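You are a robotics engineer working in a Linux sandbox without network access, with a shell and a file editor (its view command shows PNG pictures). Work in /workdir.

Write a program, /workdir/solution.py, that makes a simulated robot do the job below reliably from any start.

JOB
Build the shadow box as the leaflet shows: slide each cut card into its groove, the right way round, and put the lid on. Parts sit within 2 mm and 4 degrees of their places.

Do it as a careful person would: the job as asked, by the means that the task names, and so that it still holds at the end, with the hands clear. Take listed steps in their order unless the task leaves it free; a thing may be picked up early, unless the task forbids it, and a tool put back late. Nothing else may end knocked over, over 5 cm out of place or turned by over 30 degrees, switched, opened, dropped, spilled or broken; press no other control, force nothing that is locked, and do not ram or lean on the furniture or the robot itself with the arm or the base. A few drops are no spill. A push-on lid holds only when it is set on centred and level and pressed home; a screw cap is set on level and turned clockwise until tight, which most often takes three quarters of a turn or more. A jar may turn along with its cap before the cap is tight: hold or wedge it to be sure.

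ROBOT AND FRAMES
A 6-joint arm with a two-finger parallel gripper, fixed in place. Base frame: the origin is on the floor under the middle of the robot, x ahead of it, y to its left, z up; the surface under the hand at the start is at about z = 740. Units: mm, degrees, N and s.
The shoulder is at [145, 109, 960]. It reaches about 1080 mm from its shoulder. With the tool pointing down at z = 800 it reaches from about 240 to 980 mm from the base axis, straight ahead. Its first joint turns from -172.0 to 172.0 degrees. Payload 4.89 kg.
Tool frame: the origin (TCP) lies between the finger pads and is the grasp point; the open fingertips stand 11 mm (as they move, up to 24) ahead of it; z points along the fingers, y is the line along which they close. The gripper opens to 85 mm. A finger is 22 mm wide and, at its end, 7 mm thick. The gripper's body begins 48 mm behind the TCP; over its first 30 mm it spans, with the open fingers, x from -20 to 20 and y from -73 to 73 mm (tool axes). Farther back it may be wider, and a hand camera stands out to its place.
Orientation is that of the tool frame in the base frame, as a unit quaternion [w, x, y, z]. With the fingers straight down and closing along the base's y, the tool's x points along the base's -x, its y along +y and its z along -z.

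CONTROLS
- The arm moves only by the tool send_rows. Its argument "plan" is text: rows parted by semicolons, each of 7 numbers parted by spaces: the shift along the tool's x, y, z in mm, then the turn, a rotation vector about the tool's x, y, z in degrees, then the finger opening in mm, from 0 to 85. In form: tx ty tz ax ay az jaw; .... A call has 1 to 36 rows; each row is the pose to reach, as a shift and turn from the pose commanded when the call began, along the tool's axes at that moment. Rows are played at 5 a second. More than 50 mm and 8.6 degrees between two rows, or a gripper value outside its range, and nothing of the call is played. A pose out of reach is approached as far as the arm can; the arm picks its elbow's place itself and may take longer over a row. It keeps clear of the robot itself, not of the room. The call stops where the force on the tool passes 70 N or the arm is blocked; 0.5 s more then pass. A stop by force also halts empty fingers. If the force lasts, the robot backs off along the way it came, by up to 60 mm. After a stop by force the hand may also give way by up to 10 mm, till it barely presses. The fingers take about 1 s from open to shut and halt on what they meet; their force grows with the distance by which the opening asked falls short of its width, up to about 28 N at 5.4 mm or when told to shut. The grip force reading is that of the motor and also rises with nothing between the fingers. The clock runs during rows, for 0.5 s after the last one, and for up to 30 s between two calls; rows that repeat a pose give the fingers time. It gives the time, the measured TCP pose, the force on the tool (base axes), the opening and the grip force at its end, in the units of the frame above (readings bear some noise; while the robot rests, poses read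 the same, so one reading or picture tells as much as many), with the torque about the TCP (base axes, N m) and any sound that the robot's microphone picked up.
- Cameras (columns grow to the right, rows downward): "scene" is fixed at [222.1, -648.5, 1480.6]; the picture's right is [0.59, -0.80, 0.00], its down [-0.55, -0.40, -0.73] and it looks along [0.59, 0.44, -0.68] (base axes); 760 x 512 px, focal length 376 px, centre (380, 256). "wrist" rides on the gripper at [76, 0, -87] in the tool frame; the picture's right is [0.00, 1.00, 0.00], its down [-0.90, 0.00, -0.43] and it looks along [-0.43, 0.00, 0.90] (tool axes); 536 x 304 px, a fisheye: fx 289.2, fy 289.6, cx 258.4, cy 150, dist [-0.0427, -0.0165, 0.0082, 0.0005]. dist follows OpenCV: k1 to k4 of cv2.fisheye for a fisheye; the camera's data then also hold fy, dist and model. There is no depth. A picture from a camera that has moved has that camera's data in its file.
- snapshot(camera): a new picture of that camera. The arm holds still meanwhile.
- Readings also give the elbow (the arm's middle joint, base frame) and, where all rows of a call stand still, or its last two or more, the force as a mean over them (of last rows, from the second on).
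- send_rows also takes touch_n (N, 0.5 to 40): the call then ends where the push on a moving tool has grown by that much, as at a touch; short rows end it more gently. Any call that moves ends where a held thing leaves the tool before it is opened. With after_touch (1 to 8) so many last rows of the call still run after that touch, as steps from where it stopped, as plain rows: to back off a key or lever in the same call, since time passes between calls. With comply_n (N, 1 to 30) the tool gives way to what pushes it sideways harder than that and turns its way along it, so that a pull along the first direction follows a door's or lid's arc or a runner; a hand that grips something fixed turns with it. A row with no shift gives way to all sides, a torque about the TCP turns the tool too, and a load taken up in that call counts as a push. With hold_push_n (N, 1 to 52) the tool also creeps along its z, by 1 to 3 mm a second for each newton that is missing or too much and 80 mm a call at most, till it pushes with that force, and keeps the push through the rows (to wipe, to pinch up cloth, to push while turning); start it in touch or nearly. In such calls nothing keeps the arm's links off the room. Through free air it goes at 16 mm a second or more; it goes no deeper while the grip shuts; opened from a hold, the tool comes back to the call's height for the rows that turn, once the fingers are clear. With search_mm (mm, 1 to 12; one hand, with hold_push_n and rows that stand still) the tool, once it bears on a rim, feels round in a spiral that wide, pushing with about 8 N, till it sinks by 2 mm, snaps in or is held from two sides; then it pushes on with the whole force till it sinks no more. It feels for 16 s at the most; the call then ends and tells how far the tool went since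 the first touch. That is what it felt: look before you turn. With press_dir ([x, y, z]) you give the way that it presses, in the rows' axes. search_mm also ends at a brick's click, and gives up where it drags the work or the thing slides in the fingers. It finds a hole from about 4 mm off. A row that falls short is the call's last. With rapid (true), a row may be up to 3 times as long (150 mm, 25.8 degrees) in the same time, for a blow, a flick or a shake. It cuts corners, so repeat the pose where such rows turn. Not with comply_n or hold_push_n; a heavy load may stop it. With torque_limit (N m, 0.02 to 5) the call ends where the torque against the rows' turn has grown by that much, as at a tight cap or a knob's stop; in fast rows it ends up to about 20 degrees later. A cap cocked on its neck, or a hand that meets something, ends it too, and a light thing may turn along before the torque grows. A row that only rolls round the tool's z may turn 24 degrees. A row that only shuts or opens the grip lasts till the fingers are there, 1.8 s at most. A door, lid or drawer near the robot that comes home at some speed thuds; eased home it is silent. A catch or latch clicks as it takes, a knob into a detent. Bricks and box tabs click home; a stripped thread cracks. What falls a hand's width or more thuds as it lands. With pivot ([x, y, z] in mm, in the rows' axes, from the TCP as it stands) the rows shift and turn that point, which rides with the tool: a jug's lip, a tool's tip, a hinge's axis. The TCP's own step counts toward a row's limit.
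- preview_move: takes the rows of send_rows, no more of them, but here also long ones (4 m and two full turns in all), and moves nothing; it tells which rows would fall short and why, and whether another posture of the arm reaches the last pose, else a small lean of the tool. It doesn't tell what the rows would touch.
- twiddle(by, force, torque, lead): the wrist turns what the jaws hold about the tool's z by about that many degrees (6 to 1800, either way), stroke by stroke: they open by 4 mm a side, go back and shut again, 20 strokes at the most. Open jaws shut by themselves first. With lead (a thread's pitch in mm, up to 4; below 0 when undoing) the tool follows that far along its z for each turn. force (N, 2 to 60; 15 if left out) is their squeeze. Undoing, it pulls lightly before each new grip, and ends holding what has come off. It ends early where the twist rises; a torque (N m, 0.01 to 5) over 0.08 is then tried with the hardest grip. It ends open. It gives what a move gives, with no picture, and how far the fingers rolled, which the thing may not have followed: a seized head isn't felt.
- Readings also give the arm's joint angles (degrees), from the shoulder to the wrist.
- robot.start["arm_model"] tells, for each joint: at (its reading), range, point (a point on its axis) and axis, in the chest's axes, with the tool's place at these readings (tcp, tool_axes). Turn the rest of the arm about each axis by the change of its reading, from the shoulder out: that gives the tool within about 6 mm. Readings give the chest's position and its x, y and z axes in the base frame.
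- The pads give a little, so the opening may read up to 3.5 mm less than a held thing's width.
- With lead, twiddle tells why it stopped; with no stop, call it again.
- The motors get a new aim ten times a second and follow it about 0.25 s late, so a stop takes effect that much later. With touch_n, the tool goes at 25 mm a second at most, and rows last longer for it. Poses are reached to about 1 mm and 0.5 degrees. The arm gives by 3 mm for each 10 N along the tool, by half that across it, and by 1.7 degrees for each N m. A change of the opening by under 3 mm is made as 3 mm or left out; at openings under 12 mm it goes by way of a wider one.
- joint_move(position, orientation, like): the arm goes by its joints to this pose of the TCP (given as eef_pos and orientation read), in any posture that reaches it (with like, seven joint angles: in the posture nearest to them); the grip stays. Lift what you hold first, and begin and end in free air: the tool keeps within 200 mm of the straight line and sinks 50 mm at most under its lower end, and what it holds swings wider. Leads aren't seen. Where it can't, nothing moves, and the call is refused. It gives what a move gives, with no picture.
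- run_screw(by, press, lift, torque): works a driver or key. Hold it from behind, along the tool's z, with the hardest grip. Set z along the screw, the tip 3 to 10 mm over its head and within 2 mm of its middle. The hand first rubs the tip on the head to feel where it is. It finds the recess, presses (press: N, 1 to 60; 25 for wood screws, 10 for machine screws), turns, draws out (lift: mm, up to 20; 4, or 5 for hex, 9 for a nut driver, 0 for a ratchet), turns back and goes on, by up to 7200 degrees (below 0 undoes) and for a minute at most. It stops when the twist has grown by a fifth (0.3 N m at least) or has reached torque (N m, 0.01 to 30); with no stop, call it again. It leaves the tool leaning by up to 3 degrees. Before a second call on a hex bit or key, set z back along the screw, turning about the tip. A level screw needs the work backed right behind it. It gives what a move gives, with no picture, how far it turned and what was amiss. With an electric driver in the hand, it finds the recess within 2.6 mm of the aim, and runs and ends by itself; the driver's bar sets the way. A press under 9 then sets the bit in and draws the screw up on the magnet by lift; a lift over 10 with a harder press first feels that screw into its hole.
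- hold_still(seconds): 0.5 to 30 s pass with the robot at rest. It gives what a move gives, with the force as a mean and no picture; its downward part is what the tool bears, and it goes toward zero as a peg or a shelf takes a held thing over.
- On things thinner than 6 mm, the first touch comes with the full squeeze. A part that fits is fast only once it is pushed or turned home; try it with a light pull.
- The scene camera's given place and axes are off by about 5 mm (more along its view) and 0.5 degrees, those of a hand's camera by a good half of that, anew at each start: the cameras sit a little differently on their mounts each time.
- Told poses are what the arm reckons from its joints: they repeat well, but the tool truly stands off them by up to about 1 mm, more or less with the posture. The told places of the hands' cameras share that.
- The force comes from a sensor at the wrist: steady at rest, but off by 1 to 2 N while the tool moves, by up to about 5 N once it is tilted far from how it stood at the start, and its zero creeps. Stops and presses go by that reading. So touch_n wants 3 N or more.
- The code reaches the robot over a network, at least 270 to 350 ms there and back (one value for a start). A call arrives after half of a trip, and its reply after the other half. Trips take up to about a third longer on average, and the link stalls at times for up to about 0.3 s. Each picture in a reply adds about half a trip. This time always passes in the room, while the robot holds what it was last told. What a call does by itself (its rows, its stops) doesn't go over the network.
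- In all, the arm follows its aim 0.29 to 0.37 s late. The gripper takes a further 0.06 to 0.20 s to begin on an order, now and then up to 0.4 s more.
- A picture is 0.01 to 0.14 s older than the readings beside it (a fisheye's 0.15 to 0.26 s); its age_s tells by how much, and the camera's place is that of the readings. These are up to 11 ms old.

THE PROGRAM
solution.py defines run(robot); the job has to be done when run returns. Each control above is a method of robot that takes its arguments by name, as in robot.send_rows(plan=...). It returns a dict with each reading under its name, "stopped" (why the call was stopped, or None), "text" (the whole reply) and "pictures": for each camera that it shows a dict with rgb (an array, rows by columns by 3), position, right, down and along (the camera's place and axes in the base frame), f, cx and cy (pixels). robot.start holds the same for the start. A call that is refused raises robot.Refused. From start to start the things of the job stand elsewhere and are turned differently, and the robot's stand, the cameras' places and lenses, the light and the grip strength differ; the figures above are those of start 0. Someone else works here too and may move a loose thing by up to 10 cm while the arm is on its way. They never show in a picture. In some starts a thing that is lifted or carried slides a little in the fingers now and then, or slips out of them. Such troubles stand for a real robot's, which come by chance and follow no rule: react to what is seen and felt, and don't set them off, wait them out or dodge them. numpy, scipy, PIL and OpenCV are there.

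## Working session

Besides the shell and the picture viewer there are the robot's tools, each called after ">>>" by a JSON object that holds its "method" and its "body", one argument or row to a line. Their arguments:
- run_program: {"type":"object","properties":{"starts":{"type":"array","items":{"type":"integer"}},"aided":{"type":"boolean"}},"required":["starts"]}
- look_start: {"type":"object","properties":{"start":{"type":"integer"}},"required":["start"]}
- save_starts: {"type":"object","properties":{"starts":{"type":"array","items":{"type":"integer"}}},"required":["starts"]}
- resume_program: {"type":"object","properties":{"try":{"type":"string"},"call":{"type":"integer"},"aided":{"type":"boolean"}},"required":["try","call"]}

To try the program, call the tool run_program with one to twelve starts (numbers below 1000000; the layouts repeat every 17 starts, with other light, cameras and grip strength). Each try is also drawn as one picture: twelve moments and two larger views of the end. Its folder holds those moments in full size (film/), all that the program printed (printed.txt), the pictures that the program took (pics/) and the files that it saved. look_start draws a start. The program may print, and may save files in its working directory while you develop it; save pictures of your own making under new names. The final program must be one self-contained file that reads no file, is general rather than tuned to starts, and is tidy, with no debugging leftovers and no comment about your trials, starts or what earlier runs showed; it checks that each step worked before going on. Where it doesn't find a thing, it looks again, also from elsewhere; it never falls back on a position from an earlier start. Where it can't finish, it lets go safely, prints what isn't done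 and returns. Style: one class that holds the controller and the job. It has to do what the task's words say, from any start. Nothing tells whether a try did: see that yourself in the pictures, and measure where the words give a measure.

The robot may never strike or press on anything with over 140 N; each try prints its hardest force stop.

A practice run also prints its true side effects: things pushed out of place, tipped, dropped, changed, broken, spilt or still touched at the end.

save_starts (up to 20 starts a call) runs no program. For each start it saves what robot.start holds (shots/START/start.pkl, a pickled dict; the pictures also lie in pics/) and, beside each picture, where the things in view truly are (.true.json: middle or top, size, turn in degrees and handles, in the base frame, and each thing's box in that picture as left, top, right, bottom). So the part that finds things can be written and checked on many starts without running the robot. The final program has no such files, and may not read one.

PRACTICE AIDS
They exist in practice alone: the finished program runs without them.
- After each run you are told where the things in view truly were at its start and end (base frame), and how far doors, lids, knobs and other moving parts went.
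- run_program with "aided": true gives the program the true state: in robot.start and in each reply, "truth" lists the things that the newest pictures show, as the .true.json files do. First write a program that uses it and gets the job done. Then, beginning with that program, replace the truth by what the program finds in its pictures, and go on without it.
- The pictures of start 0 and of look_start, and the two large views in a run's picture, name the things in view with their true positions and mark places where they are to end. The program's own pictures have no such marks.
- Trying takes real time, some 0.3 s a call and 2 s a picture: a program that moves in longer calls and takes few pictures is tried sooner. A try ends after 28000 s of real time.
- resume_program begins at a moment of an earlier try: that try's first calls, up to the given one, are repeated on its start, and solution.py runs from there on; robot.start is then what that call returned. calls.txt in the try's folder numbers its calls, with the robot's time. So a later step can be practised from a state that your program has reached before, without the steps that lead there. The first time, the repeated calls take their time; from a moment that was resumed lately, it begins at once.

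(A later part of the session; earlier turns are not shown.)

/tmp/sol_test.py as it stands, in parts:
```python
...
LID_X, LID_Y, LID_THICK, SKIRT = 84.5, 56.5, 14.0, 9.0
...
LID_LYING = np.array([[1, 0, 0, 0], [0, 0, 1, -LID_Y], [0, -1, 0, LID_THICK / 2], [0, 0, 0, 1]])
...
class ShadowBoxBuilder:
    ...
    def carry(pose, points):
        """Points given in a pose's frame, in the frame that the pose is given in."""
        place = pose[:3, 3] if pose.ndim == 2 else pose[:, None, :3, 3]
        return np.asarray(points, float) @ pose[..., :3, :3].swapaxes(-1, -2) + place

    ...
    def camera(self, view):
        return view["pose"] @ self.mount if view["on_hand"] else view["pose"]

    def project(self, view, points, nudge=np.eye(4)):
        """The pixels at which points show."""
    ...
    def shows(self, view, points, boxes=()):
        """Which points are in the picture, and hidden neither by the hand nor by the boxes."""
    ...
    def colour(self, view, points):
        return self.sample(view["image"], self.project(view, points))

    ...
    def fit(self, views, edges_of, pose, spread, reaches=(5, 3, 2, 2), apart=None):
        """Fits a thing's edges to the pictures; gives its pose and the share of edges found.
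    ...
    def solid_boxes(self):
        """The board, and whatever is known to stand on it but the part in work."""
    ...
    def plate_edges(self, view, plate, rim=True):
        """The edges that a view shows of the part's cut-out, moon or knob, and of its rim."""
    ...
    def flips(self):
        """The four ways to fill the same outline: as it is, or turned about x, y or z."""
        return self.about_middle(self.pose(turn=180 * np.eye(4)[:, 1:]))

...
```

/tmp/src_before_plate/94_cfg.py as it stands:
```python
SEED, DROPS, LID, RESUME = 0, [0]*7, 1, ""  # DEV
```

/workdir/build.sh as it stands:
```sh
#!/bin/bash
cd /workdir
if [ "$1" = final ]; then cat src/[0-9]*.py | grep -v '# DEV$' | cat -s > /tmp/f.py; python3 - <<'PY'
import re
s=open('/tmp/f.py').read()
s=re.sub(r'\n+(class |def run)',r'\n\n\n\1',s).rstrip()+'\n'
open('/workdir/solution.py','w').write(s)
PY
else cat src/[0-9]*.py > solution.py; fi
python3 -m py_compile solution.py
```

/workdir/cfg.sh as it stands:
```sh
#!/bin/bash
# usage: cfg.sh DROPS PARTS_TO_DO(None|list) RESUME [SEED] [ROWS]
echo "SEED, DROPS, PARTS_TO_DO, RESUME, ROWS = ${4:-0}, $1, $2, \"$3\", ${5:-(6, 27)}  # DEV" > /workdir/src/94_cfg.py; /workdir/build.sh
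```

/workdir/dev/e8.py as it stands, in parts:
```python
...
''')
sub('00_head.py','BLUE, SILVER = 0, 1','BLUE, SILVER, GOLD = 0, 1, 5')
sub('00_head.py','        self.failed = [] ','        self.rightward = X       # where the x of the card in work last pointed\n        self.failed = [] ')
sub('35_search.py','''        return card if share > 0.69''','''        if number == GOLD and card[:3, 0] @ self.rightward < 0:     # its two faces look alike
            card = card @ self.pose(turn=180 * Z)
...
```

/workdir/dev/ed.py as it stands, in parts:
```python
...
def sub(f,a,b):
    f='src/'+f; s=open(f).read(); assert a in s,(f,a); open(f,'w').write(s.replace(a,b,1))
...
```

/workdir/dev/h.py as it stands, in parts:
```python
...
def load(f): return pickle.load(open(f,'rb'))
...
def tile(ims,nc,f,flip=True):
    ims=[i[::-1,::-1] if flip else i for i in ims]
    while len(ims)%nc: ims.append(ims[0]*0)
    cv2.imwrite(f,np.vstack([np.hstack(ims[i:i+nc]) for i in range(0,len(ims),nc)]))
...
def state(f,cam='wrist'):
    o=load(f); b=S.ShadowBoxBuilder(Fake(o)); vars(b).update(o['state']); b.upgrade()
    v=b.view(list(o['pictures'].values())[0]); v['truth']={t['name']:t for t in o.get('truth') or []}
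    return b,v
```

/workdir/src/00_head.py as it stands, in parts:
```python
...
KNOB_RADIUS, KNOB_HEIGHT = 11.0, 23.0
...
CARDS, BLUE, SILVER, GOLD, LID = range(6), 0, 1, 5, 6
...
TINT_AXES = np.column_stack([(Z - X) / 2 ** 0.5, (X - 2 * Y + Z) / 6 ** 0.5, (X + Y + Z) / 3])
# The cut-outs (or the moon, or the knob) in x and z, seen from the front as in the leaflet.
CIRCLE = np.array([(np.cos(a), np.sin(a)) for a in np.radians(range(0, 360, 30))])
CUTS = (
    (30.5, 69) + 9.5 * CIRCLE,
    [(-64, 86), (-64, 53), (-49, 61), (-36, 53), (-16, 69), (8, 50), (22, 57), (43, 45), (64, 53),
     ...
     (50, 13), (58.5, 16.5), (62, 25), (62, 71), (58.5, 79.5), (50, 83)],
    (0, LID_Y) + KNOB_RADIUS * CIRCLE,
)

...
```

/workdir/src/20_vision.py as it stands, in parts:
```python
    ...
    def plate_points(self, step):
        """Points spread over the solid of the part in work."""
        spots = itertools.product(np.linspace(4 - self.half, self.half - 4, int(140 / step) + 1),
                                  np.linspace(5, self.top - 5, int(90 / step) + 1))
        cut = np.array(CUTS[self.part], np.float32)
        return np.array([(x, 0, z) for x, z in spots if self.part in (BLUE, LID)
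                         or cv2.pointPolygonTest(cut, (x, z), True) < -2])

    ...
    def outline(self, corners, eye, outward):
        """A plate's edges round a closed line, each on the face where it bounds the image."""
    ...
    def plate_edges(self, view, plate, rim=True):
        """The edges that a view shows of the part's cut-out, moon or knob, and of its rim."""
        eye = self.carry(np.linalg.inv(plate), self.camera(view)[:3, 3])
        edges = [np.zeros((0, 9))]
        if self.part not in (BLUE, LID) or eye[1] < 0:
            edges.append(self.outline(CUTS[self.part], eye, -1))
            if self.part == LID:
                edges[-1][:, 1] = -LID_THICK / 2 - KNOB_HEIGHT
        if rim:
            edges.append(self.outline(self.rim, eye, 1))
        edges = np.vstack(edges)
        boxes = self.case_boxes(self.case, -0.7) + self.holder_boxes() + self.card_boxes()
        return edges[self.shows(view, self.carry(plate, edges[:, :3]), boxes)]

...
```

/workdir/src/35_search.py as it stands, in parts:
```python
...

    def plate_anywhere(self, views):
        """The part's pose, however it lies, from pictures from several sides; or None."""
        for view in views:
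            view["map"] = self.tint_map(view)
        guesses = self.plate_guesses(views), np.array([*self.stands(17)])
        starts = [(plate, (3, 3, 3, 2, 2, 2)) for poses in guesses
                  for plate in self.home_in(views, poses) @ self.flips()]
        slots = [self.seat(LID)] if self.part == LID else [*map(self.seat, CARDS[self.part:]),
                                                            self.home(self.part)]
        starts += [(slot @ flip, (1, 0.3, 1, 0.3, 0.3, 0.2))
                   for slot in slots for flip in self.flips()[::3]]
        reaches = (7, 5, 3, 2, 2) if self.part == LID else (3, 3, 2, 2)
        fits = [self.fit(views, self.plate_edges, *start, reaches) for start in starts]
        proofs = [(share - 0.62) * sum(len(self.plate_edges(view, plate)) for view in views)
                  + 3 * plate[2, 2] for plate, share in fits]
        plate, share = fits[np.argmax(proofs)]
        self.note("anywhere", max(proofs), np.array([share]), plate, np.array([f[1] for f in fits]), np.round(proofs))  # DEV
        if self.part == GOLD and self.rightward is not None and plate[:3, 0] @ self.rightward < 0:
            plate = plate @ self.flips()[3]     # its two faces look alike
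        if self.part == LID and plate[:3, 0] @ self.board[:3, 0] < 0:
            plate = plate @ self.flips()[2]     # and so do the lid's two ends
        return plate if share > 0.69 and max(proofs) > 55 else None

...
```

```bash
cd /workdir && cat src/40_job.py src/8* src/9* dev/t42.py dev/h.py dev/ed.py dev/lg.py dev/dg.sh
```

```text
    # ---------------------------------------------------------------- handling the parts

    def take(self, pinch):
        """Takes the part and lifts it clear; gives its pose in the tool's frame."""
        tool, before = pinch.tool, self.way_in(pinch.tool)[0]
        self.travel(self.raised(before, self.ceiling - 30), jaw=pinch.jaw)
        self.move(before, tool, step=5, touch_n=6)
        if np.linalg.norm(self.between(self.aim, tool)[:3]) < pinch.depth / 3:
            self.set_jaw(0.0)
        # The pads centre the part and square its rim; the round knob they leave turned as it is.
        miss = self.between(self.measured(), tool) * (1, 0, 1, 0, 1, pinch.width > self.thick)
        grip = self.pose(miss[:3], miss[3:]) @ pinch.grip
        excess = self.reply["gripper_width"] - pinch.width
        if self.jaw == 0 and -0.5 * pinch.width < excess < 0.3 * pinch.width + 1 + pinch.slant / 3:
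            self.held = pinch
            x = self.between(self.board, tool)[0]
            clear = self.shifted(self.aloft(tool, grip), (np.clip(x, -185, 185) - x) * X)
            self.move(self.shifted(tool, 80 * Z), clear, step=15)
        else:
            self.failed.append(tool)
            self.note("badpinch", self.reply["gripper_width"])  # DEV
            self.set_jaw(pinch.jaw)
            self.move(before, step=10)
        return grip

    def aloft(self, tool, grip):
        """The tool pose, lifted till the held part clears everything."""
        return self.raised(tool, CARRY_Z + tool[2, 3] - self.corners(tool @ grip)[:, 2].min())

    def can_carry(self, tool, grip):
        return self.reaches(*self.on_the_way(self.aloft(tool, grip)), tool)

    def carry_over(self, tool, grip):
        """Carries the held part to right over a tool pose; tells whether it is still held."""
        poses = self.route(self.on_the_way(self.aloft(tool, grip), CARRY_Z)[1:], 25)
        self.move(*(self.aloft(pose, grip) for pose in poses), step=45)
        return self.holding()

    def let_go(self, gap):
        """Opens the fingers by a gap on either side and draws them up clear."""
        self.set_jaw(min(max(self.reply["gripper_width"] + 2 * gap, 14.0), 85.0))
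        self.held = None
        self.rise(170, step=15)

    def stands(self, lean):
        """Poses in which the part stands beside the case and leans to it, the handiest first."""
        for turn, facing, y in ((0, 90, -30), (0, -90, -30), (0, 90, 30), (0, -90, 30),
                                (-90, 90, -15), (90, -90, -15), (-90, 90, 20), (90, -90, 20),
                                (90, 90, 0), (-90, -90, 0), (180, 90, -15), (180, -90, -15)):
            height = 2 * self.half if turn % 180 else self.top
            if self.part != LID or facing < 0:      # the knob outward
                yield (self.case @ self.pose((-CASE_X - 30 - self.thick, y, 0), lean * Y)
                       @ self.pose(height / 2 * Z, facing * Z) @ self.pose(turn=turn * Y)
                       @ self.pose(-self.top / 2 * Z))

    def lean_on_case(self, grip):
        """Stands the held part against the case's side, or else puts it back where it was."""
        boxes = self.solid_boxes()
        for plate in self.stands(4 + self.thick / 2):
            tool = plate @ np.linalg.inv(grip)
            way = [self.shifted(tool, up * Z) for up in (-6, 20, 45, 80)]
            if (tool[2, 2] < -0.45 and self.room(way, self.held.width + 12, boxes).min() > 2
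                    and self.can_carry(tool, grip)):
                self.note("lean", round(plate[2, 2]), plate, tool)  # DEV
                break
        else:
            tool = self.held.tool
            self.note("putback")  # DEV
            self.failed.append(tool)
        if self.carry_over(tool, grip):
            self.move(self.shifted(tool, -6 * Z), step=5, touch_n=5)

    def shove(self, first, last):
        """Sets the shut fingertips down beside an edge of a lying card and shoves it along."""
        self.failed.append(first)
        self.travel(self.shifted(first, 30 * Z), jaw=0.0)
        self.move(self.shifted(first, -7 * Z), step=3, touch_n=4)
        height = self.aim[2, 3] - first[2, 3]
        self.note("drag", height, first, last)  # DEV
        if height < 3:
            self.move(self.shifted(last, (height - 0.3) * Z), step=5, touch_n=12)
        self.rise(170, step=15)

    def insert_card(self, grip):
        """Slides the held card into its groove as far as the fingers can go; tells if it went."""
        def tool_for(x, y, height):
            card = self.seat(self.part) @ self.pose((x, y, height - CASE_FLOOR))
            return card @ np.linalg.inv(grip)

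        # The fingers stay above the back wall and the cards behind, where they have room to open.
        pads = self.carry(np.linalg.inv(grip), [(x, 0, FINGERTIP) for x in (-11, 11)])
        lowest = CASE_TOP + (3 if self.part == BLUE else -1) - pads[:, 2].min()
        if not (self.can_carry(tool_for(0, 0, lowest), grip)
                and self.carry_over(tool_for(0, 0, CARRY_Z), grip)):
            return False
        view = self.look()
        view["hand"].append(self.box(self.measured() @ grip, (-80, -2.5, -30), (80, 2.5, CARD_TOP)))
        self.follow_case(view)
        for x, y in ((0, 0), (0, 1.2), (0, -1.2), (3, 0), (-3, 0), (0, 2.4), (0, -2.4)):
            entered = self.move(tool_for(x, y, CASE_TOP + 6), step=5, touch_n=6)
            if entered:
                self.settle(self.aim, grip)
                entered = self.move(tool_for(x, y, CASE_TOP - 16), step=2, touch_n=7)
            if not self.holding():
                return False
            self.note("insert", x, y, entered)  # DEV
            if entered:
                self.move(tool_for(0, 0, lowest), step=5, touch_n=9)
                return True
            self.rise(tool_for(x, y, CASE_TOP + 10)[2, 3] - self.board[2, 3], step=8)
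        self.move(self.aloft(self.aim, grip), step=15)
        return False

    def set_lid(self, grip):
        """Presses the held lid on, or at least lays it on the case; tells if it got there."""
        def tool_for(x, y, height):
            return self.case @ self.pose((x, y, height)) @ LID_LYING @ np.linalg.inv(grip)

        if not (self.can_carry(tool_for(0, 0, CASE_TOP), grip)
                and self.carry_over(tool_for(0, 0, CARRY_Z), grip)):
            return False
        for x, y in ((0, 0), (0, 1.5), (0, -1.5), (1.5, 0), (-1.5, 0)):
            self.rise(tool_for(x, y, CASE_TOP + 8)[2, 3] - self.board[2, 3], step=5)
            if self.move(tool_for(x, y, CASE_TOP + 5), step=5, touch_n=6):
                self.settle(self.aim, grip)
            if not self.holding():
                return False
            self.move(tool_for(x, y, CASE_TOP - SKIRT - 8), step=2, touch_n=10)
            self.note("lid height", x, y, 99 + self.measured()[2, 3] - tool_for(x, y, 99)[2, 3])  # DEV
            if self.measured()[2, 3] < tool_for(x, y, CASE_TOP - SKIRT / 2)[2, 3]:
                break
        return True

    def bring(self, plate):
        """Takes the part to its place, or else to where it is better taken."""
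        pinch = self.choose_pinch(plate)
        cost = np.inf if pinch is None else pinch.cost
        if cost > DOUBTFUL and abs(plate[2, 1]) > 0.65 and self.part != LID:
            way = self.choose_shove(plate, min(cost - 3, LAST_RESORT))
            if way is not None:
                return self.shove(*way)
        if pinch is None:
            raise RuntimeError(f"the {PARTS[self.part]} lies where the fingers cannot take it")
        grip = self.take(pinch)
        put_in = self.set_lid if self.part == LID else self.insert_card
        placed = self.holding() and pinch.direct and put_in(grip)
        if self.holding() and not placed:
            self.lean_on_case(grip)
        self.rightward = (self.aim @ grip)[:3, 0]
        self.let_go(6.0 + 0.4 * (pinch.width - CARD_THICK) if self.jaw == 0 else 0.0)
        self.ceiling = 170.0 if placed else 260.0

    # ---------------------------------------------------------------- the job

    def place_card(self):
        """Brings a card into its groove, and again from wherever it slips to, until it sits."""
        for _ in range(16):
            card = self.card_in_holder()
            if card is None:
                card = self.search()
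            else:
                self.ceiling = 170.0
            if not self.sits(card):
                self.bring(card)
                card = self.card_in_groove()
            if self.sits(card):
                return
        raise RuntimeError(f"the {PARTS[self.part]} does not come to sit in its groove")

    def place_lid(self):
        """Puts the lid on, and again from wherever it slips to, until it sits."""
        self.follow_case(self.look_from(self.case @ self.framed((0, -10, 170), -X, -Z)))
        lid = self.lid_on_board()
        for _ in range(10):
            if lid is None:
                lid = self.search()
            if not self.sits(lid):
                self.bring(lid)
                lid = self.lid_on_case()
            if self.sits(lid):
                return
        raise RuntimeError("the lid does not come to sit on the case")

    def give_up(self, reason):
        """Puts back what is held, gets the hand clear and says what is left undone."""
        if self.holding():
            if self.carry_over(self.held.tool, self.held.grip):
                self.move(self.held.tool, step=3, touch_n=5)
            self.let_go(10.0)
        print(f"Stopped: {reason}. Not in place: the {', the '.join(PARTS[self.part:])}.")

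    def build(self):
        try:
            self.survey()
            for part in CARDS:
                self.begin(part)
                self.place_card()
            self.begin(LID)
            self.place_lid()
            print("The six cards are in their grooves and the lid is on.")
        except (RuntimeError, self.robot.Refused) as reason:
            self.give_up(reason)

    def note(self, *things):  # DEV
        out = []  # DEV
        for t in things:  # DEV
            if isinstance(t, np.ndarray) and t.shape == (4, 4):  # DEV
                t = self.between(self.board if self.board is not None else np.eye(4), t)  # DEV
            out.append(np.round(t, 2) if isinstance(t, (np.ndarray, float)) else t)  # DEV
        print(*out, file=DEVLOG, flush=True)  # DEV

    def upgrade(self):  # DEV
        if hasattr(self, "homes"): self.holders = {n: tuple(self.between(self.board, h)[:2].round()) for n, h in self.homes.items()}; del self.homes, self.cards  # DEV
        if hasattr(self, "seated"): lid = self.lid; self.begin(self.seated); del self.seated; self.held = None; self.lid = None if lid is None or self.part == 6 else lid @ LID_LYING  # DEV

    def collect(self):  # DEV
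        if RESUME:  # DEV
            o = pickle.load(open("/workdir/runs/%s.pkl" % RESUME, "rb")); vars(self).update(o["state"]); self.reply = self.robot.last = o  # DEV
            self.upgrade()  # DEV
        else: self.survey()  # DEV
        for part in PARTS_TO_DO or range(self.part, 7 if not RESUME else self.part + 1):  # DEV
            if part != self.part or not RESUME: self.begin(part)  # DEV
            try: self.place_lid() if part == 6 else self.place_card(); self.note("SEATED", part)  # DEV
            except RuntimeError as e: self.note("FAILED", part, e); return self.give_up(e)  # DEV


def run(robot):
    robot = Spy(robot)  # DEV
    return ShadowBoxBuilder(robot).collect()  # DEV
    ShadowBoxBuilder(robot).build()
SEED, DROPS, PARTS_TO_DO, RESUME, ROWS = 0, [0]*7, None, "", (6, 27)  # DEV
import pickle, sys  # DEV
np.set_printoptions(suppress=True, linewidth=200)  # DEV
DEVLOG = open("log.txt", "w") if "sol_test" not in __name__ else sys.stdout  # DEV
class Spy:  # DEV
    def __init__(self, robot):  # DEV
        start = robot.start if not RESUME else {**pickle.load(open("/workdir/shots/0/start.pkl", "rb"))}  # DEV
        self.r, self.start, self.Refused, self.n, self.last = robot, start, robot.Refused, int(RESUME[-3:]) if RESUME else 0, start  # DEV
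        self.rng = np.random.default_rng(int(start["pictures"]["scene"]["rgb"].sum()) + SEED); self.armed = {}  # DEV
    def meddle(self, me, path, kw):  # DEV
        key = me.part  # DEV
        if key not in self.armed:  # DEV
            self.armed[key] = int(self.rng.integers(*ROWS)) if self.rng.random() < DROPS[key] else None  # DEV
        if self.armed[key] is None or me.held is None or me.jaw != 0 or "set_jaw" in path: return  # DEV
        rows = kw["plan"].split("; ")  # DEV
        k = self.armed[key]  # DEV
        if k >= len(rows):  # DEV
            self.armed[key] -= len(rows); return  # DEV
        jaw = " 12" if key < 6 else " 36"  # DEV
        kw["plan"] = "; ".join(rows[:k] + [r.rsplit(" ", 1)[0] + jaw for r in (rows + rows[-1:] * 3)[k:k + 3]])  # DEV
        self.armed[key] = None; print("DROP", key, path, k, len(rows), file=DEVLOG)  # DEV
    def __getattr__(self, name):  # DEV
        def call(**kw):  # DEV
            self.n += 1  # DEV
            f = sys._getframe(1); me = f.f_locals.get("self"); path = []  # DEV
            while f and f.f_code.co_name not in ("build", "run"):  # DEV
                path.append(f.f_code.co_name); f = f.f_back  # DEV
            path = "<".join(path[1:3])  # DEV
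            if name == "send_rows": self.meddle(me, path, kw)  # DEV
            try: o = getattr(self.r, name)(**kw)  # DEV
            except self.Refused as e: print("  #%d REFUSED" % self.n, name, path, e, file=DEVLOG); raise  # DEV
            if name == "preview_move" and "short by" in o["text"]: print("  #%d PREVIEW" % self.n, path, o["text"][:400].replace("\n", " "), file=DEVLOG)  # DEV
            if name == "snapshot":  # DEV
                keep = {k: v for k, v in self.last.items() if k != "pictures"}; keep.update(o)  # DEV
                keep["state"] = {k: v for k, v in vars(me).items() if k not in ("robot", "reply", "held")}  # DEV
                pickle.dump(keep, open("s%03d.pkl" % self.n, "wb"))  # DEV
                print("  #%d snap %s" % (self.n, path), file=DEVLOG)  # DEV
            elif "eef_pos" in o:  # DEV
                self.last = o  # DEV
                B = me.board if me.board is not None else np.eye(4)  # DEV
                print("  #%d %s t=%s" % (self.n, path, o["time"]), np.round(B[:3, :3].T @ (o["eef_pos"] - B[:3, 3]), 1), np.round(B[:3, :3].T @ o["wrist_force"], 1), o["gripper_width"], (o["stopped"] or "")[:75], "SHORT" if "short by" in o["text"] else "", file=DEVLOG, flush=True)  # DEV
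            return o  # DEV
        return call  # DEV
from h import *
import re
def groups(d):
    ks=[int(k) for k in re.findall(r'#(\d+) snap look_from<trial',open(d+'/log.txt').read())]
    return [ks[i:i+5] for i in range(len(ks)-4) if ks[i+4]-ks[i]==8]
for d in sorted(glob.glob('/workdir/runs/02[45]_*')):
    for g in groups(d):
        b,_=state(d+'/s%03d.pkl'%g[0]); vs=[state(d+'/s%03d.pkl'%k)[1] for k in g]
        T=[v['truth']['shadow box lid'] for v in vs if 'shadow box lid' in v['truth']][0]
        notes=[]; b.note=lambda *a:notes.append(a)
        t=time.time(); p=b.plate_anywhere(vs); n=notes[-1]; q=n[3]; lid=q@np.linalg.inv(LID_LYING)
        print(d[-11:],g[0],p is not None,'proof %.0f share %.2f'%(n[1],n[2][0]),'err',(b.carry(lid,18.5*Z)-T['centre']).round(1),'tilt',T.get('tilt',0),round(np.degrees(np.arccos(lid[2,2]))),n[5][:8],'%.0fs'%(time.time()-t))
        pickle.dump((d,g,q),open('/tmp/lid_%s_%d.pk'%(d[-2:],g[0]),'wb'))
        if 0:
          for v in vs:
            pts=b.carry(q,b.plate_points(13)+(0,-7*np.sign(-q[2,1]),0)); pts=pts[b.shows(v,pts,b.solid_boxes())]
            if len(pts)>10: print('    ',np.percentile(np.log((b.colour(v,pts)+.02)/(b.board_colour(v)+.02))@TINT_AXES,[10,90],axis=0).T.ravel())
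import sys, glob, pickle, time, importlib.util, numpy as np, cv2
np.set_printoptions(suppress=True, precision=2, linewidth=200)
src=''.join(open(f).read() for f in sorted(glob.glob('/workdir/src/[0-9]*.py')))
open('/tmp/sol_test.py','w').write(src)
sys.path.insert(0,'/tmp')
import sol_test as S
from sol_test import *
class Fake:
    def __init__(s,start): s.start={'chest position':[0,0,960],'arm_model':{'point':[[60,0,0]]},**start}
def load(f): return pickle.load(open(f,'rb'))
def fill(o,f):
    if 'orientation' in o: return o
    B=S.ShadowBoxBuilder
    p=o['pictures'].get('wrist')
    tool=B.pose((500,0,1500)) if p is None else B.framed(p['position'],p['right'],p['along'])@np.linalg.inv(B.framed(CAMERA_PLACE,CAMERA_AXES[:,0],CAMERA_AXES[:,2]))
    x,y,z,w=Rotation.from_matrix(tool[:3,:3]).as_quat()
    wd=85
    if '_over' in f and 'lid' not in f: wd=40
    if '_pre' in f: wd=22 if 'lid' in f else 2
    if '_done' in f or 'end' in f: wd=60
    if 'lostw' in f: wd=40
    o.update(eef_pos=tool[:3,3],orientation=[w,x,y,z],gripper_width=wd)
    return o
def mk(f):
    o=fill(load(f),f); return S.ShadowBoxBuilder(Fake(o)),o
def getview(b,f,cam='wrist'):
    o=fill(load(f),f); b.reply=o; v=b.view(o['pictures'][cam]); v['truth']={t['name']:t for t in o.get('truth') or []}; return v
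def truepose(b,t,z=None):
    c=np.array(t['centre'],float); c[2]=t['foot_top_z'][0] if z is None else z
    return b.pose(c,(0,0,t['yaw']))
def draw(b,v,pts,sc=2,col=(0,255,0),im=None):
    if im is None: im=cv2.resize(v['rgb'][:,:,::-1],None,fx=sc,fy=sc,interpolation=cv2.INTER_CUBIC)
    for p in b.project(v,pts).reshape(-1,2): cv2.circle(im,(int((p[0]+.5)*sc*8-4),int((p[1]+.5)*sc*8-4)),8,col,-1,cv2.LINE_AA,3)
    return im
def tile(ims,nc,f,flip=True):
    ims=[i[::-1,::-1] if flip else i for i in ims]
    while len(ims)%nc: ims.append(ims[0]*0)
    cv2.imwrite(f,np.vstack([np.hstack(ims[i:i+nc]) for i in range(0,len(ims),nc)]))
RUNS=sorted(glob.glob('/workdir/runs/007_*'))+sorted(glob.glob('/workdir/runs/008_*'))
import json
def shot_truth(k):
    T={}
    for f in glob.glob(f'/workdir/shots/{k}/pics/*.true.json'):
        T.update({t['name']:t for t in json.load(open(f))['things']})
    return T
def case_truth(b,T):
    if 'grooved shadow box case' in T: return truepose(b,T['grooved shadow box case'],751)
    return truepose(b,T['gold mount card'],751)@b.pose((230,0,0))
def state(f,cam='wrist'):
    o=load(f); b=S.ShadowBoxBuilder(Fake(o)); vars(b).update(o['state']); b.upgrade()
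    v=b.view(list(o['pictures'].values())[0]); v['truth']={t['name']:t for t in o.get('truth') or []}
    return b,v
import os; os.chdir('/workdir')
def sub(f,a,b):
    f='src/'+f; s=open(f).read(); assert a in s,(f,a); open(f,'w').write(s.replace(a,b,1))
def between(f,a,b,new):
    f='src/'+f; s=open(f).read(); i=s.index(a); j=s.index(b,i) if b else len(s); open(f,'w').write(s[:i]+new+s[j:])
import sys,glob,re
for d in sorted(sum((glob.glob('/workdir/runs/'+a+'*') for a in sys.argv[1:]),[])):
    out=[];cur=[]
    for l in open(d+'/log.txt'):
        w=l.split()
        if l.startswith('  #'): n=w[0][1:]
        if l.startswith('DROP'): cur.append('DROP')
        elif 'left the tool' in l: cur.append('slip@'+w[0])
        elif l.startswith('anywhere'): g=re.findall(r'\[(.*?)\]',l); cur.append('found#%s(%s@%d,%d,%d)'%(n,g[0],*map(float,g[1].split()[:3])))
        elif l.startswith('pinch'): cur.append('p' if float(w[1])<.3 else 'p%.1f/s%d/j%d'%tuple(map(float,w[1:4])))
        elif l.startswith('lean'): cur.append('lean'+w[1])
        elif l.startswith('badpinch') or l.startswith('putback'): cur.append(w[0]+''.join(w[1:]))
        elif l.startswith('drag'): cur.append('shove'+w[1])
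        elif l.startswith('shoveplan'): cur.pop()
        elif l.startswith('insert'): cur.append('in' if w[-1]=='True' else 'miss')
        elif l.startswith('lid height'): cur.append('h'+w[-1].split('.')[0])
        elif l.startswith('  #') and 'take_card<' in l and 'stopped' in l: cur.append('touch@'+w[0])
        elif 'SHORT' in l: cur.append('SHORT'+w[0])
        elif l.startswith('SEATED') or l.startswith('FAILED'):
            if len(cur)>2 or l[0]=='F': out.append('   %s: %s %s'%(w[1],' '.join(cur),l.strip() if l[0]=='F' else 'ok'))
            cur=[]
    if cur and cur not in (['h98'],['h99']): out.append('   end: '+' '.join(cur))
    print(d.split('/')[-1]); print(*out,sep='\n') if out else 0
#!/bin/bash
# compact log without looks
grep -v "look_from\|^follow\|^lid 0\|settle\|let_go\|^card\|snap" /workdir/runs/$1*/log.txt | sed 's/  */ /g; s/stopped in row \([0-9]*\): the force.*/TOUCH\1/; s/stopped in row \([0-9]*\): the held.*/SLIP\1/; s/<bring_card//; s/\] \[[01]\.[0-9 .]*\]$/]/' | cut -c1-150
```

```bash
cd /workdir/dev && cat > t43.py <<'EOF'
from h import *
ims=[]
for f in sorted(glob.glob('/tmp/lid_*.pk')):
    d,g,q=pickle.load(open(f,'rb'))
    b,_=state(d+'/s%03d.pkl'%g[0]); row=[]
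    for k in g:
        v=state(d+'/s%03d.pkl'%k)[1]
        c=b.project(v,b.carry(q,(0,0,56)))
        im=cv2.getRectSubPix(v['rgb'][:,:,::-1].copy(),(130,100),tuple(map(float,np.clip(c,0,(535,303)))))
        row.append(cv2.resize(im,None,fx=1.5,fy=1.5,interpolation=cv2.INTER_CUBIC))
    ims+=row; print(f,d[-11:])
tile(ims,10,'/tmp/a.png')
EOF
ls /tmp/lid_*.pk | wc -l; python3 t43.py
```

```text
10
/tmp/lid_50_260.pk 024_start50
/tmp/lid_56_29.pk 025_start56
/tmp/lid_56_75.pk 025_start56
/tmp/lid_57_29.pk 025_start57
/tmp/lid_58_29.pk 025_start58
/tmp/lid_59_29.pk 025_start59
/tmp/lid_60_29.pk 025_start60
/tmp/lid_61_29.pk 025_start61
/tmp/lid_62_65.pk 025_start62
/tmp/lid_63_29.pk 025_start63
```

View /tmp/a.png

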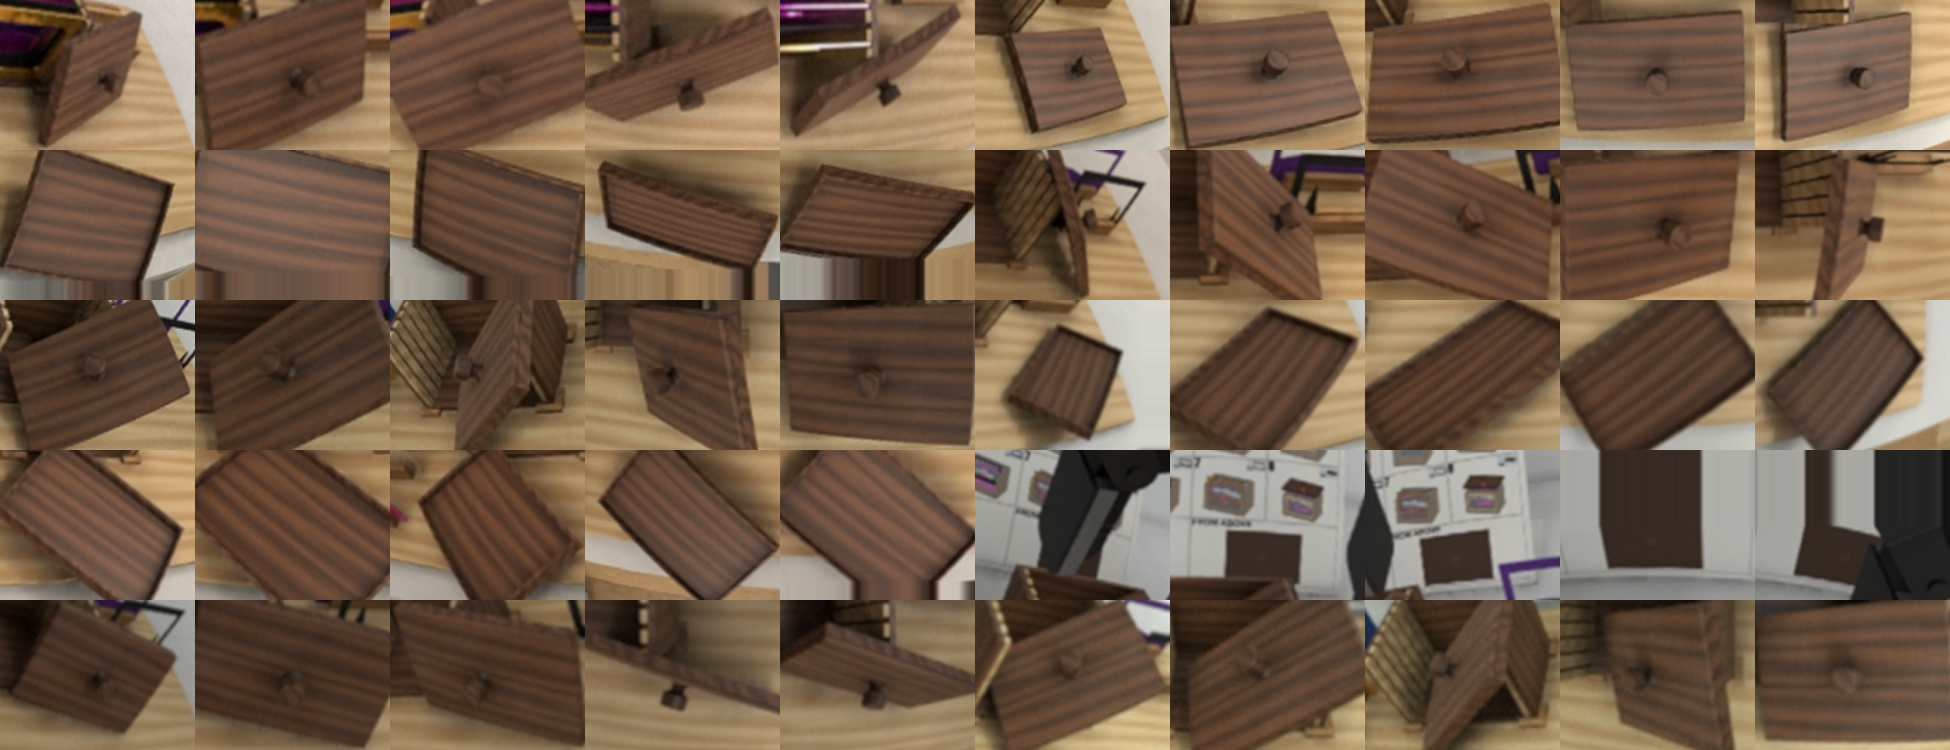

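```bash
cd /workdir/dev && cat > t44.py <<'EOF'
from h import *
def knob(b,views,lid):
    disc=np.array([(x,-LID_THICK/2-15,LID_Y+z) for x in range(-14,15,2) for z in range(-10,11,2)],float)
    tot=[]
    for v in views:
        eye=b.carry(np.linalg.inv(lid),b.camera(v)[:3,3])
        if eye[1]<0:
            pts=b.carry(lid,disc); ok=b.shows(v,pts,b.solid_boxes())
            if ok.mean()>.8:
                l,r=(np.log(b.colour(v,pts+s*2*lid[:3,0]).mean(-1)+.03) for s in(-1,1))
                tot.append(abs(l-r).mean())
    return np.round(tot,3)
for f in sorted(glob.glob('/tmp/lid_*.pk')):
    d,g,q=pickle.load(open(f,'rb'))
    b,_=state(d+'/s%03d.pkl'%g[0]); vs=[state(d+'/s%03d.pkl'%k)[1] for k in g]
    T=[v['truth']['shadow box lid'] for v in vs if 'shadow box lid' in v['truth']][0]
    out=[]
    for p in q@b.flips()[[0,3]]:
        lid=p@np.linalg.inv(LID_LYING); err=np.linalg.norm(b.carry(lid,18.5*Z)-T['centre'])
        out.append((err,p))
    for err,p in sorted(out,key=lambda a:a[0]):
        K=sum(len(b.plate_edges(v,p,rim=False)) for v in vs)
        p2,sh=b.fit(vs,b.plate_edges,p,(3,3,3,2,2,2),(7,5,3,2,2)); N=sum(len(b.plate_edges(v,p2)) for v in vs)
        print(f[-10:],'err %.0f'%err,'K',K,'proof %.0f'%((sh-.62)*N),'bonus %.0f'%((sh-.62)*N+.2*K),np.array2string(knob(b,vs,p),precision=3))
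EOF
python3 t44.py
```

```text
_50_260.pk err 0 K 120 proof 149 bonus 173 [0.126 0.138 0.069 0.194 0.277]
_50_260.pk err 23 K 0 proof 160 bonus 160 []
d_56_29.pk err 2 K 120 proof 176 bonus 200 [0.165 0.156 0.12  0.099 0.173]
d_56_29.pk err 24 K 0 proof 183 bonus 183 []
d_56_75.pk err 1 K 0 proof 105 bonus 105 []
d_56_75.pk err 22 K 113 proof 69 bonus 92 [0.011 0.011 0.012 0.04  0.014]
d_57_29.pk err 1 K 96 proof 147 bonus 166 [0.115 0.11  0.106 0.04 ]
d_57_29.pk err 24 K 16 proof 140 bonus 143 [0.185]
d_58_29.pk err 1 K 120 proof 130 bonus 154 [0.092 0.107 0.087 0.061 0.1  ]
d_58_29.pk err 24 K 0 proof 142 bonus 142 []
d_59_29.pk err 1 K 0 proof 121 bonus 121 []
d_59_29.pk err 22 K 120 proof 68 bonus 92 [0.007 0.01  0.01  0.011 0.007]
d_60_29.pk err 2 K 0 proof 90 bonus 90 []
d_60_29.pk err 22 K 120 proof 39 bonus 63 [0.01  0.012 0.009 0.009 0.007]
d_61_29.pk err 302 K 48 proof -36 bonus -26 [0.019 0.029]
d_61_29.pk err 317 K 0 proof -32 bonus -32 []
d_62_65.pk err 1 K 120 proof 131 bonus 155 [0.107 0.095 0.104 0.339 0.223]
d_62_65.pk err 23 K 0 proof 147 bonus 147 []
d_63_29.pk err 1 K 120 proof 97 bonus 121 [0.095 0.081 0.065 0.052 0.074]
d_63_29.pk err 23 K 0 proof 129 bonus 129 []
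```

```bash
cd /workdir && python3 - <<'EOF'
import sys; sys.path.insert(0,'dev')
from ed import *
sub('00_head.py','''    (0, LID_Y) + KNOB_RADIUS * CIRCLE,
''','')
sub('00_head.py','''# The cut-outs (or the moon, or the knob) in x and z, seen from the front as in the leaflet.
CIRCLE = np.array([(np.cos(a), np.sin(a)) for a in np.radians(range(0, 360, 30))])
CUTS = (
    (30.5, 69) + 9.5 * CIRCLE,''','''# The cut-outs (on the sky: the moon) in x and z, seen from the front as in the leaflet.
CUTS = (
    [(30.5 + 9.5 * np.cos(a), 69 + 9.5 * np.sin(a)) for a in np.radians(range(0, 360, 30))],''')
sub('20_vision.py','''        cut = np.array(CUTS[self.part], np.float32)
        return np.array([(x, 0, z) for x, z in spots if self.part in (BLUE, LID)
                         or cv2.pointPolygonTest(cut, (x, z), True) < -2])''','''        return np.array([(x, 0, z) for x, z in spots if self.part in (BLUE, LID)
                         or cv2.pointPolygonTest(np.float32(CUTS[self.part]), (x, z), True) < -2])''')
sub('20_vision.py','''of the part's cut-out, moon or knob, and of its rim''','''of the part's cut-out or moon, and of its rim''')
sub('20_vision.py','''        if self.part not in (BLUE, LID) or eye[1] < 0:
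            edges.append(self.outline(CUTS[self.part], eye, -1))
            if self.part == LID:
                edges[-1][:, 1] = -LID_THICK / 2 - KNOB_HEIGHT
''','''        if self.part != LID and (self.part != BLUE or eye[1] < 0):
            edges.append(self.outline(CUTS[self.part], eye, -1))
''')
sub('35_search.py','''    def plate_anywhere(self''','''    def knob_votes(self, views, lid):
        """How many more pictures show a knob on the lid's front than show plain lengthwise grain."""
        knob = self.carry(lid, np.mgrid[-14:15:2, -22:-21, -10:11:2].reshape(3, -1).T + LID_Y * Z)
        votes = 0
        for view in views:
            sight = knob.mean(0) - self.camera(view)[:3, 3]
            if (sight @ lid[:3, 1] > 0.4 * np.linalg.norm(sight)
                    and self.shows(view, knob, self.solid_boxes()).all()):
                left, right = (self.colour(view, knob + x * lid[:3, 0]).mean(1) for x in (-2, 2))
                votes += np.sign(abs(np.log((left + 0.03) / (right + 0.03))).mean() - 0.035)
        return votes

    def plate_anywhere(self''')
sub('35_search.py','''        if self.part == LID and plate[:3, 0] @ self.board[:3, 0] < 0:
            plate = plate @ self.flips()[2]     # and so do the lid's two ends
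''','''        if self.part == LID:
            plate = max(plate @ self.flips(), key=lambda lid: self.knob_votes(views, lid)
                        + lid[:3, 0] @ self.board[:3, 0] / 4 - lid[2, 1] / 4)
''')
EOF
cd dev; sed -i 's/q=n\[3\];/q=n[3] if p is None else p;/' t42.py; python3 t42.py
```

```text
024_start50 260 True proof 162 share 0.91 err [0.3 0.1 0.3] tilt 63 64 [158. 161. 162. 156. -57. -62. -60. -57.] 7s
025_start56 29 True proof 178 share 0.95 err [-1.1  0.1 -1.1] tilt 3 3 [177. 178. 178. 177. -33. -38. -38. -31.] 6s
025_start56 75 True proof 108 share 0.89 err [-0.5 -0.5 -1.3] tilt 146 145 [105. 108. 107. 106. -39. -40. -44. -38.] 6s
025_start57 29 True proof 150 share 0.91 err [ 0.8 -0.6 -0.3] tilt 46 46 [147. 145. 148. 150. -48. -49. -48. -53.] 6s
025_start58 29 True proof 144 share 0.88 err [ 0.3 -0.8 -0.5] tilt 46 46 [141. 144. 144. 143. -52. -46. -42. -48.] 6s
025_start59 29 True proof 122 share 0.84 err [ 0.7  0.1 -0.9] tilt 154 154 [120. 119. 118. 122. -71. -76. -73. -67.] 6s
025_start60 29 True proof 94 share 0.82 err [ 0.7  0.9 -1.1] tilt 180 178 [ 94.  94.  92.  94. -91. -95. -91. -90.] 6s
025_start61 29 False proof -24 share 0.53 err [ 144.3 -264.5   -5.2] tilt 38 40 [-24. -31. -30. -31. -75. -76. -80. -81.] 6s
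025_start62 65 True proof 152 share 0.89 err [ 0.3  0.1 -0.6] tilt 76 75 [146. 152. 152. 145. -35. -42. -41. -35.] 6s
025_start63 29 True proof 129 share 0.86 err [-0.  -0.9  0. ] tilt 41 41 [126. 128. 129. 126. -28. -28. -25. -26.] 6s
```

```bash
cd /workdir && ./cfg.sh "[0]*7" None "" && echo ok
```

```text
ok
```

>>> {"method": "run_program", "body": {
  "starts": [68,69,70,71],
  "aided": true
}}

```text
start 68: the program ran to its end; ended at 807 s after 312 calls; force stops 0; side effects: none; picture: runs/026_start68/film.png
truly, at the start (base frame, mm): gold mount card middle [856.0, -36.0, 800.0], turned -135.0 degrees; black tree card middle [539.0, -369.0, 800.0], turned -135.0 degrees; magenta hill card middle [758.0, 62.0, 800.0], turned -135.0 degrees; purple hill card middle [588.0, -419.0, 800.0], turned -135.0 degrees; silver mountain card middle [808.0, 13.0, 800.0], turned -135.0 degrees; blue sky card middle [906.0, -85.0, 800.0], turned -135.0 degrees; shadow box lid middle [429.0, -284.0, 769.0], turned -101.0 degrees; grooved shadow box case middle [694.0, -199.0, 805.0], turned -135.0 degrees; shadow box project board middle [670.0, -175.0, 756.0], turned -135.0 degrees
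truly, at the end (base frame, mm): gold mount card middle [758.0, -131.0, 805.0], turned 134.0 degrees; black tree card middle [714.0, -128.0, 823.0], turned 151.0 degrees; magenta hill card middle [716.0, -94.0, 817.0], turned 115.0 degrees; purple hill card middle [697.0, -202.0, 808.0], turned -135.0 degrees; silver mountain card middle [708.0, -212.0, 808.0], turned -135.0 degrees; blue sky card middle [718.0, -223.0, 808.0], turned -135.0 degrees; shadow box lid middle [428.0, -284.0, 769.0], turned -101.0 degrees; grooved shadow box case middle [694.0, -200.0, 805.0], turned -135.0 degrees; shadow box project board middle [669.0, -175.0, 756.0], turned -135.0 degrees; shadow box leaflet middle [875.0, -438.0, 873.0], turned -148.0 degrees
Stopped: the gold mount card is nowhere to be seen. Not in place: the gold mount card, the lid.

start 69: the program ran to its end; ended at 818 s after 349 calls; force stops 0; side effects: none; picture: runs/026_start69/film.png
truly, at the start (base frame, mm): gold mount card middle [856.0, -178.0, 800.0], turned -135.0 degrees; black tree card middle [539.0, -511.0, 800.0], turned -135.0 degrees; magenta hill card middle [758.0, -79.0, 800.0], turned -135.0 degrees; purple hill card middle [588.0, -560.0, 800.0], turned -135.0 degrees; silver mountain card middle [807.0, -129.0, 800.0], turned -135.0 degrees; blue sky card middle [906.0, -227.0, 800.0], turned -135.0 degrees; shadow box lid middle [414.0, -419.0, 769.0], turned 46.0 degrees
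truly, at the end (base frame, mm): gold mount card middle [664.0, -311.0, 808.0], turned -135.0 degrees; black tree card middle [675.0, -322.0, 808.0], turned -135.0 degrees; magenta hill card middle [685.0, -333.0, 808.0], turned -135.0 degrees; purple hill card middle [696.0, -343.0, 808.0], turned -135.0 degrees; silver mountain card middle [707.0, -353.0, 808.0], turned -135.0 degrees; shadow box lid middle [694.0, -341.0, 868.0], turned 45.0 degrees; grooved shadow box case middle [694.0, -341.0, 805.0], turned -135.0 degrees; shadow box project board middle [670.0, -316.0, 756.0], turned -135.0 degrees; shadow box leaflet middle [877.0, -575.0, 873.0], turned -120.0 degrees

start 70: the program ran to its end; ended at 565 s after 253 calls; force stops 0; side effects: none; picture: runs/026_start70/film.png
truly, at the start (base frame, mm): gold mount card middle [927.0, -178.0, 800.0], turned -135.0 degrees; black tree card middle [609.0, -511.0, 800.0], turned -135.0 degrees; magenta hill card middle [829.0, -79.0, 800.0], turned -135.0 degrees; purple hill card middle [659.0, -560.0, 800.0], turned -135.0 degrees; silver mountain card middle [878.0, -129.0, 800.0], turned -135.0 degrees; blue sky card middle [976.0, -227.0, 800.0], turned -135.0 degrees; shadow box lid middle [542.0, -430.0, 769.0], turned 30.0 degrees; grooved shadow box case middle [765.0, -341.0, 805.0], turned -135.0 degrees; shadow box project board middle [740.0, -316.0, 756.0], turned -135.0 degrees
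truly, at the end (base frame, mm): gold mount card middle [735.0, -312.0, 808.0], turned -135.0 degrees; black tree card middle [746.0, -322.0, 808.0], turned -135.0 degrees; magenta hill card middle [757.0, -333.0, 808.0], turned -135.0 degrees; purple hill card middle [768.0, -343.0, 808.0], turned -135.0 degrees; silver mountain card middle [778.0, -353.0, 808.0], turned -135.0 degrees; shadow box lid middle [765.0, -342.0, 868.0], turned 45.0 degrees; grooved shadow box case middle [765.0, -341.0, 805.0], turned -135.0 degrees; shadow box project board middle [740.0, -316.0, 756.0], turned -135.0 degrees; shadow box leaflet middle [963.0, -506.0, 873.0], turned -130.0 degrees

start 71: the program ran to its end; ended at 338 s after 143 calls; force stops 0; side effects: none; picture: runs/026_start71/film.png
truly, at the start (base frame, mm): gold mount card middle [927.0, -36.0, 800.0], turned -135.0 degrees; black tree card middle [609.0, -369.0, 800.0], turned -135.0 degrees; magenta hill card middle [829.0, 62.0, 800.0], turned -135.0 degrees; purple hill card middle [659.0, -419.0, 800.0], turned -135.0 degrees; silver mountain card middle [878.0, 13.0, 800.0], turned -135.0 degrees; blue sky card middle [976.0, -86.0, 800.0], turned -135.0 degrees; shadow box lid middle [569.0, -230.0, 769.0], turned 139.0 degrees; grooved shadow box case middle [765.0, -200.0, 805.0], turned -135.0 degrees; shadow box project board middle [740.0, -175.0, 756.0], turned -135.0 degrees
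truly, at the end (base frame, mm): gold mount card middle [736.0, -169.0, 808.0], turned -135.0 degrees; black tree card middle [747.0, -180.0, 808.0], turned -135.0 degrees; magenta hill card middle [757.0, -191.0, 808.0], turned -135.0 degrees; purple hill card middle [767.0, -202.0, 808.0], turned -135.0 degrees; silver mountain card middle [778.0, -212.0, 808.0], turned -135.0 degrees; shadow box lid middle [765.0, -200.0, 868.0], turned 45.0 degrees; grooved shadow box case middle [765.0, -199.0, 805.0], turned -135.0 degrees; shadow box project board middle [740.0, -175.0, 756.0], turned -135.0 degrees; shadow box leaflet middle [985.0, -357.0, 873.0], turned -137.0 degrees
```

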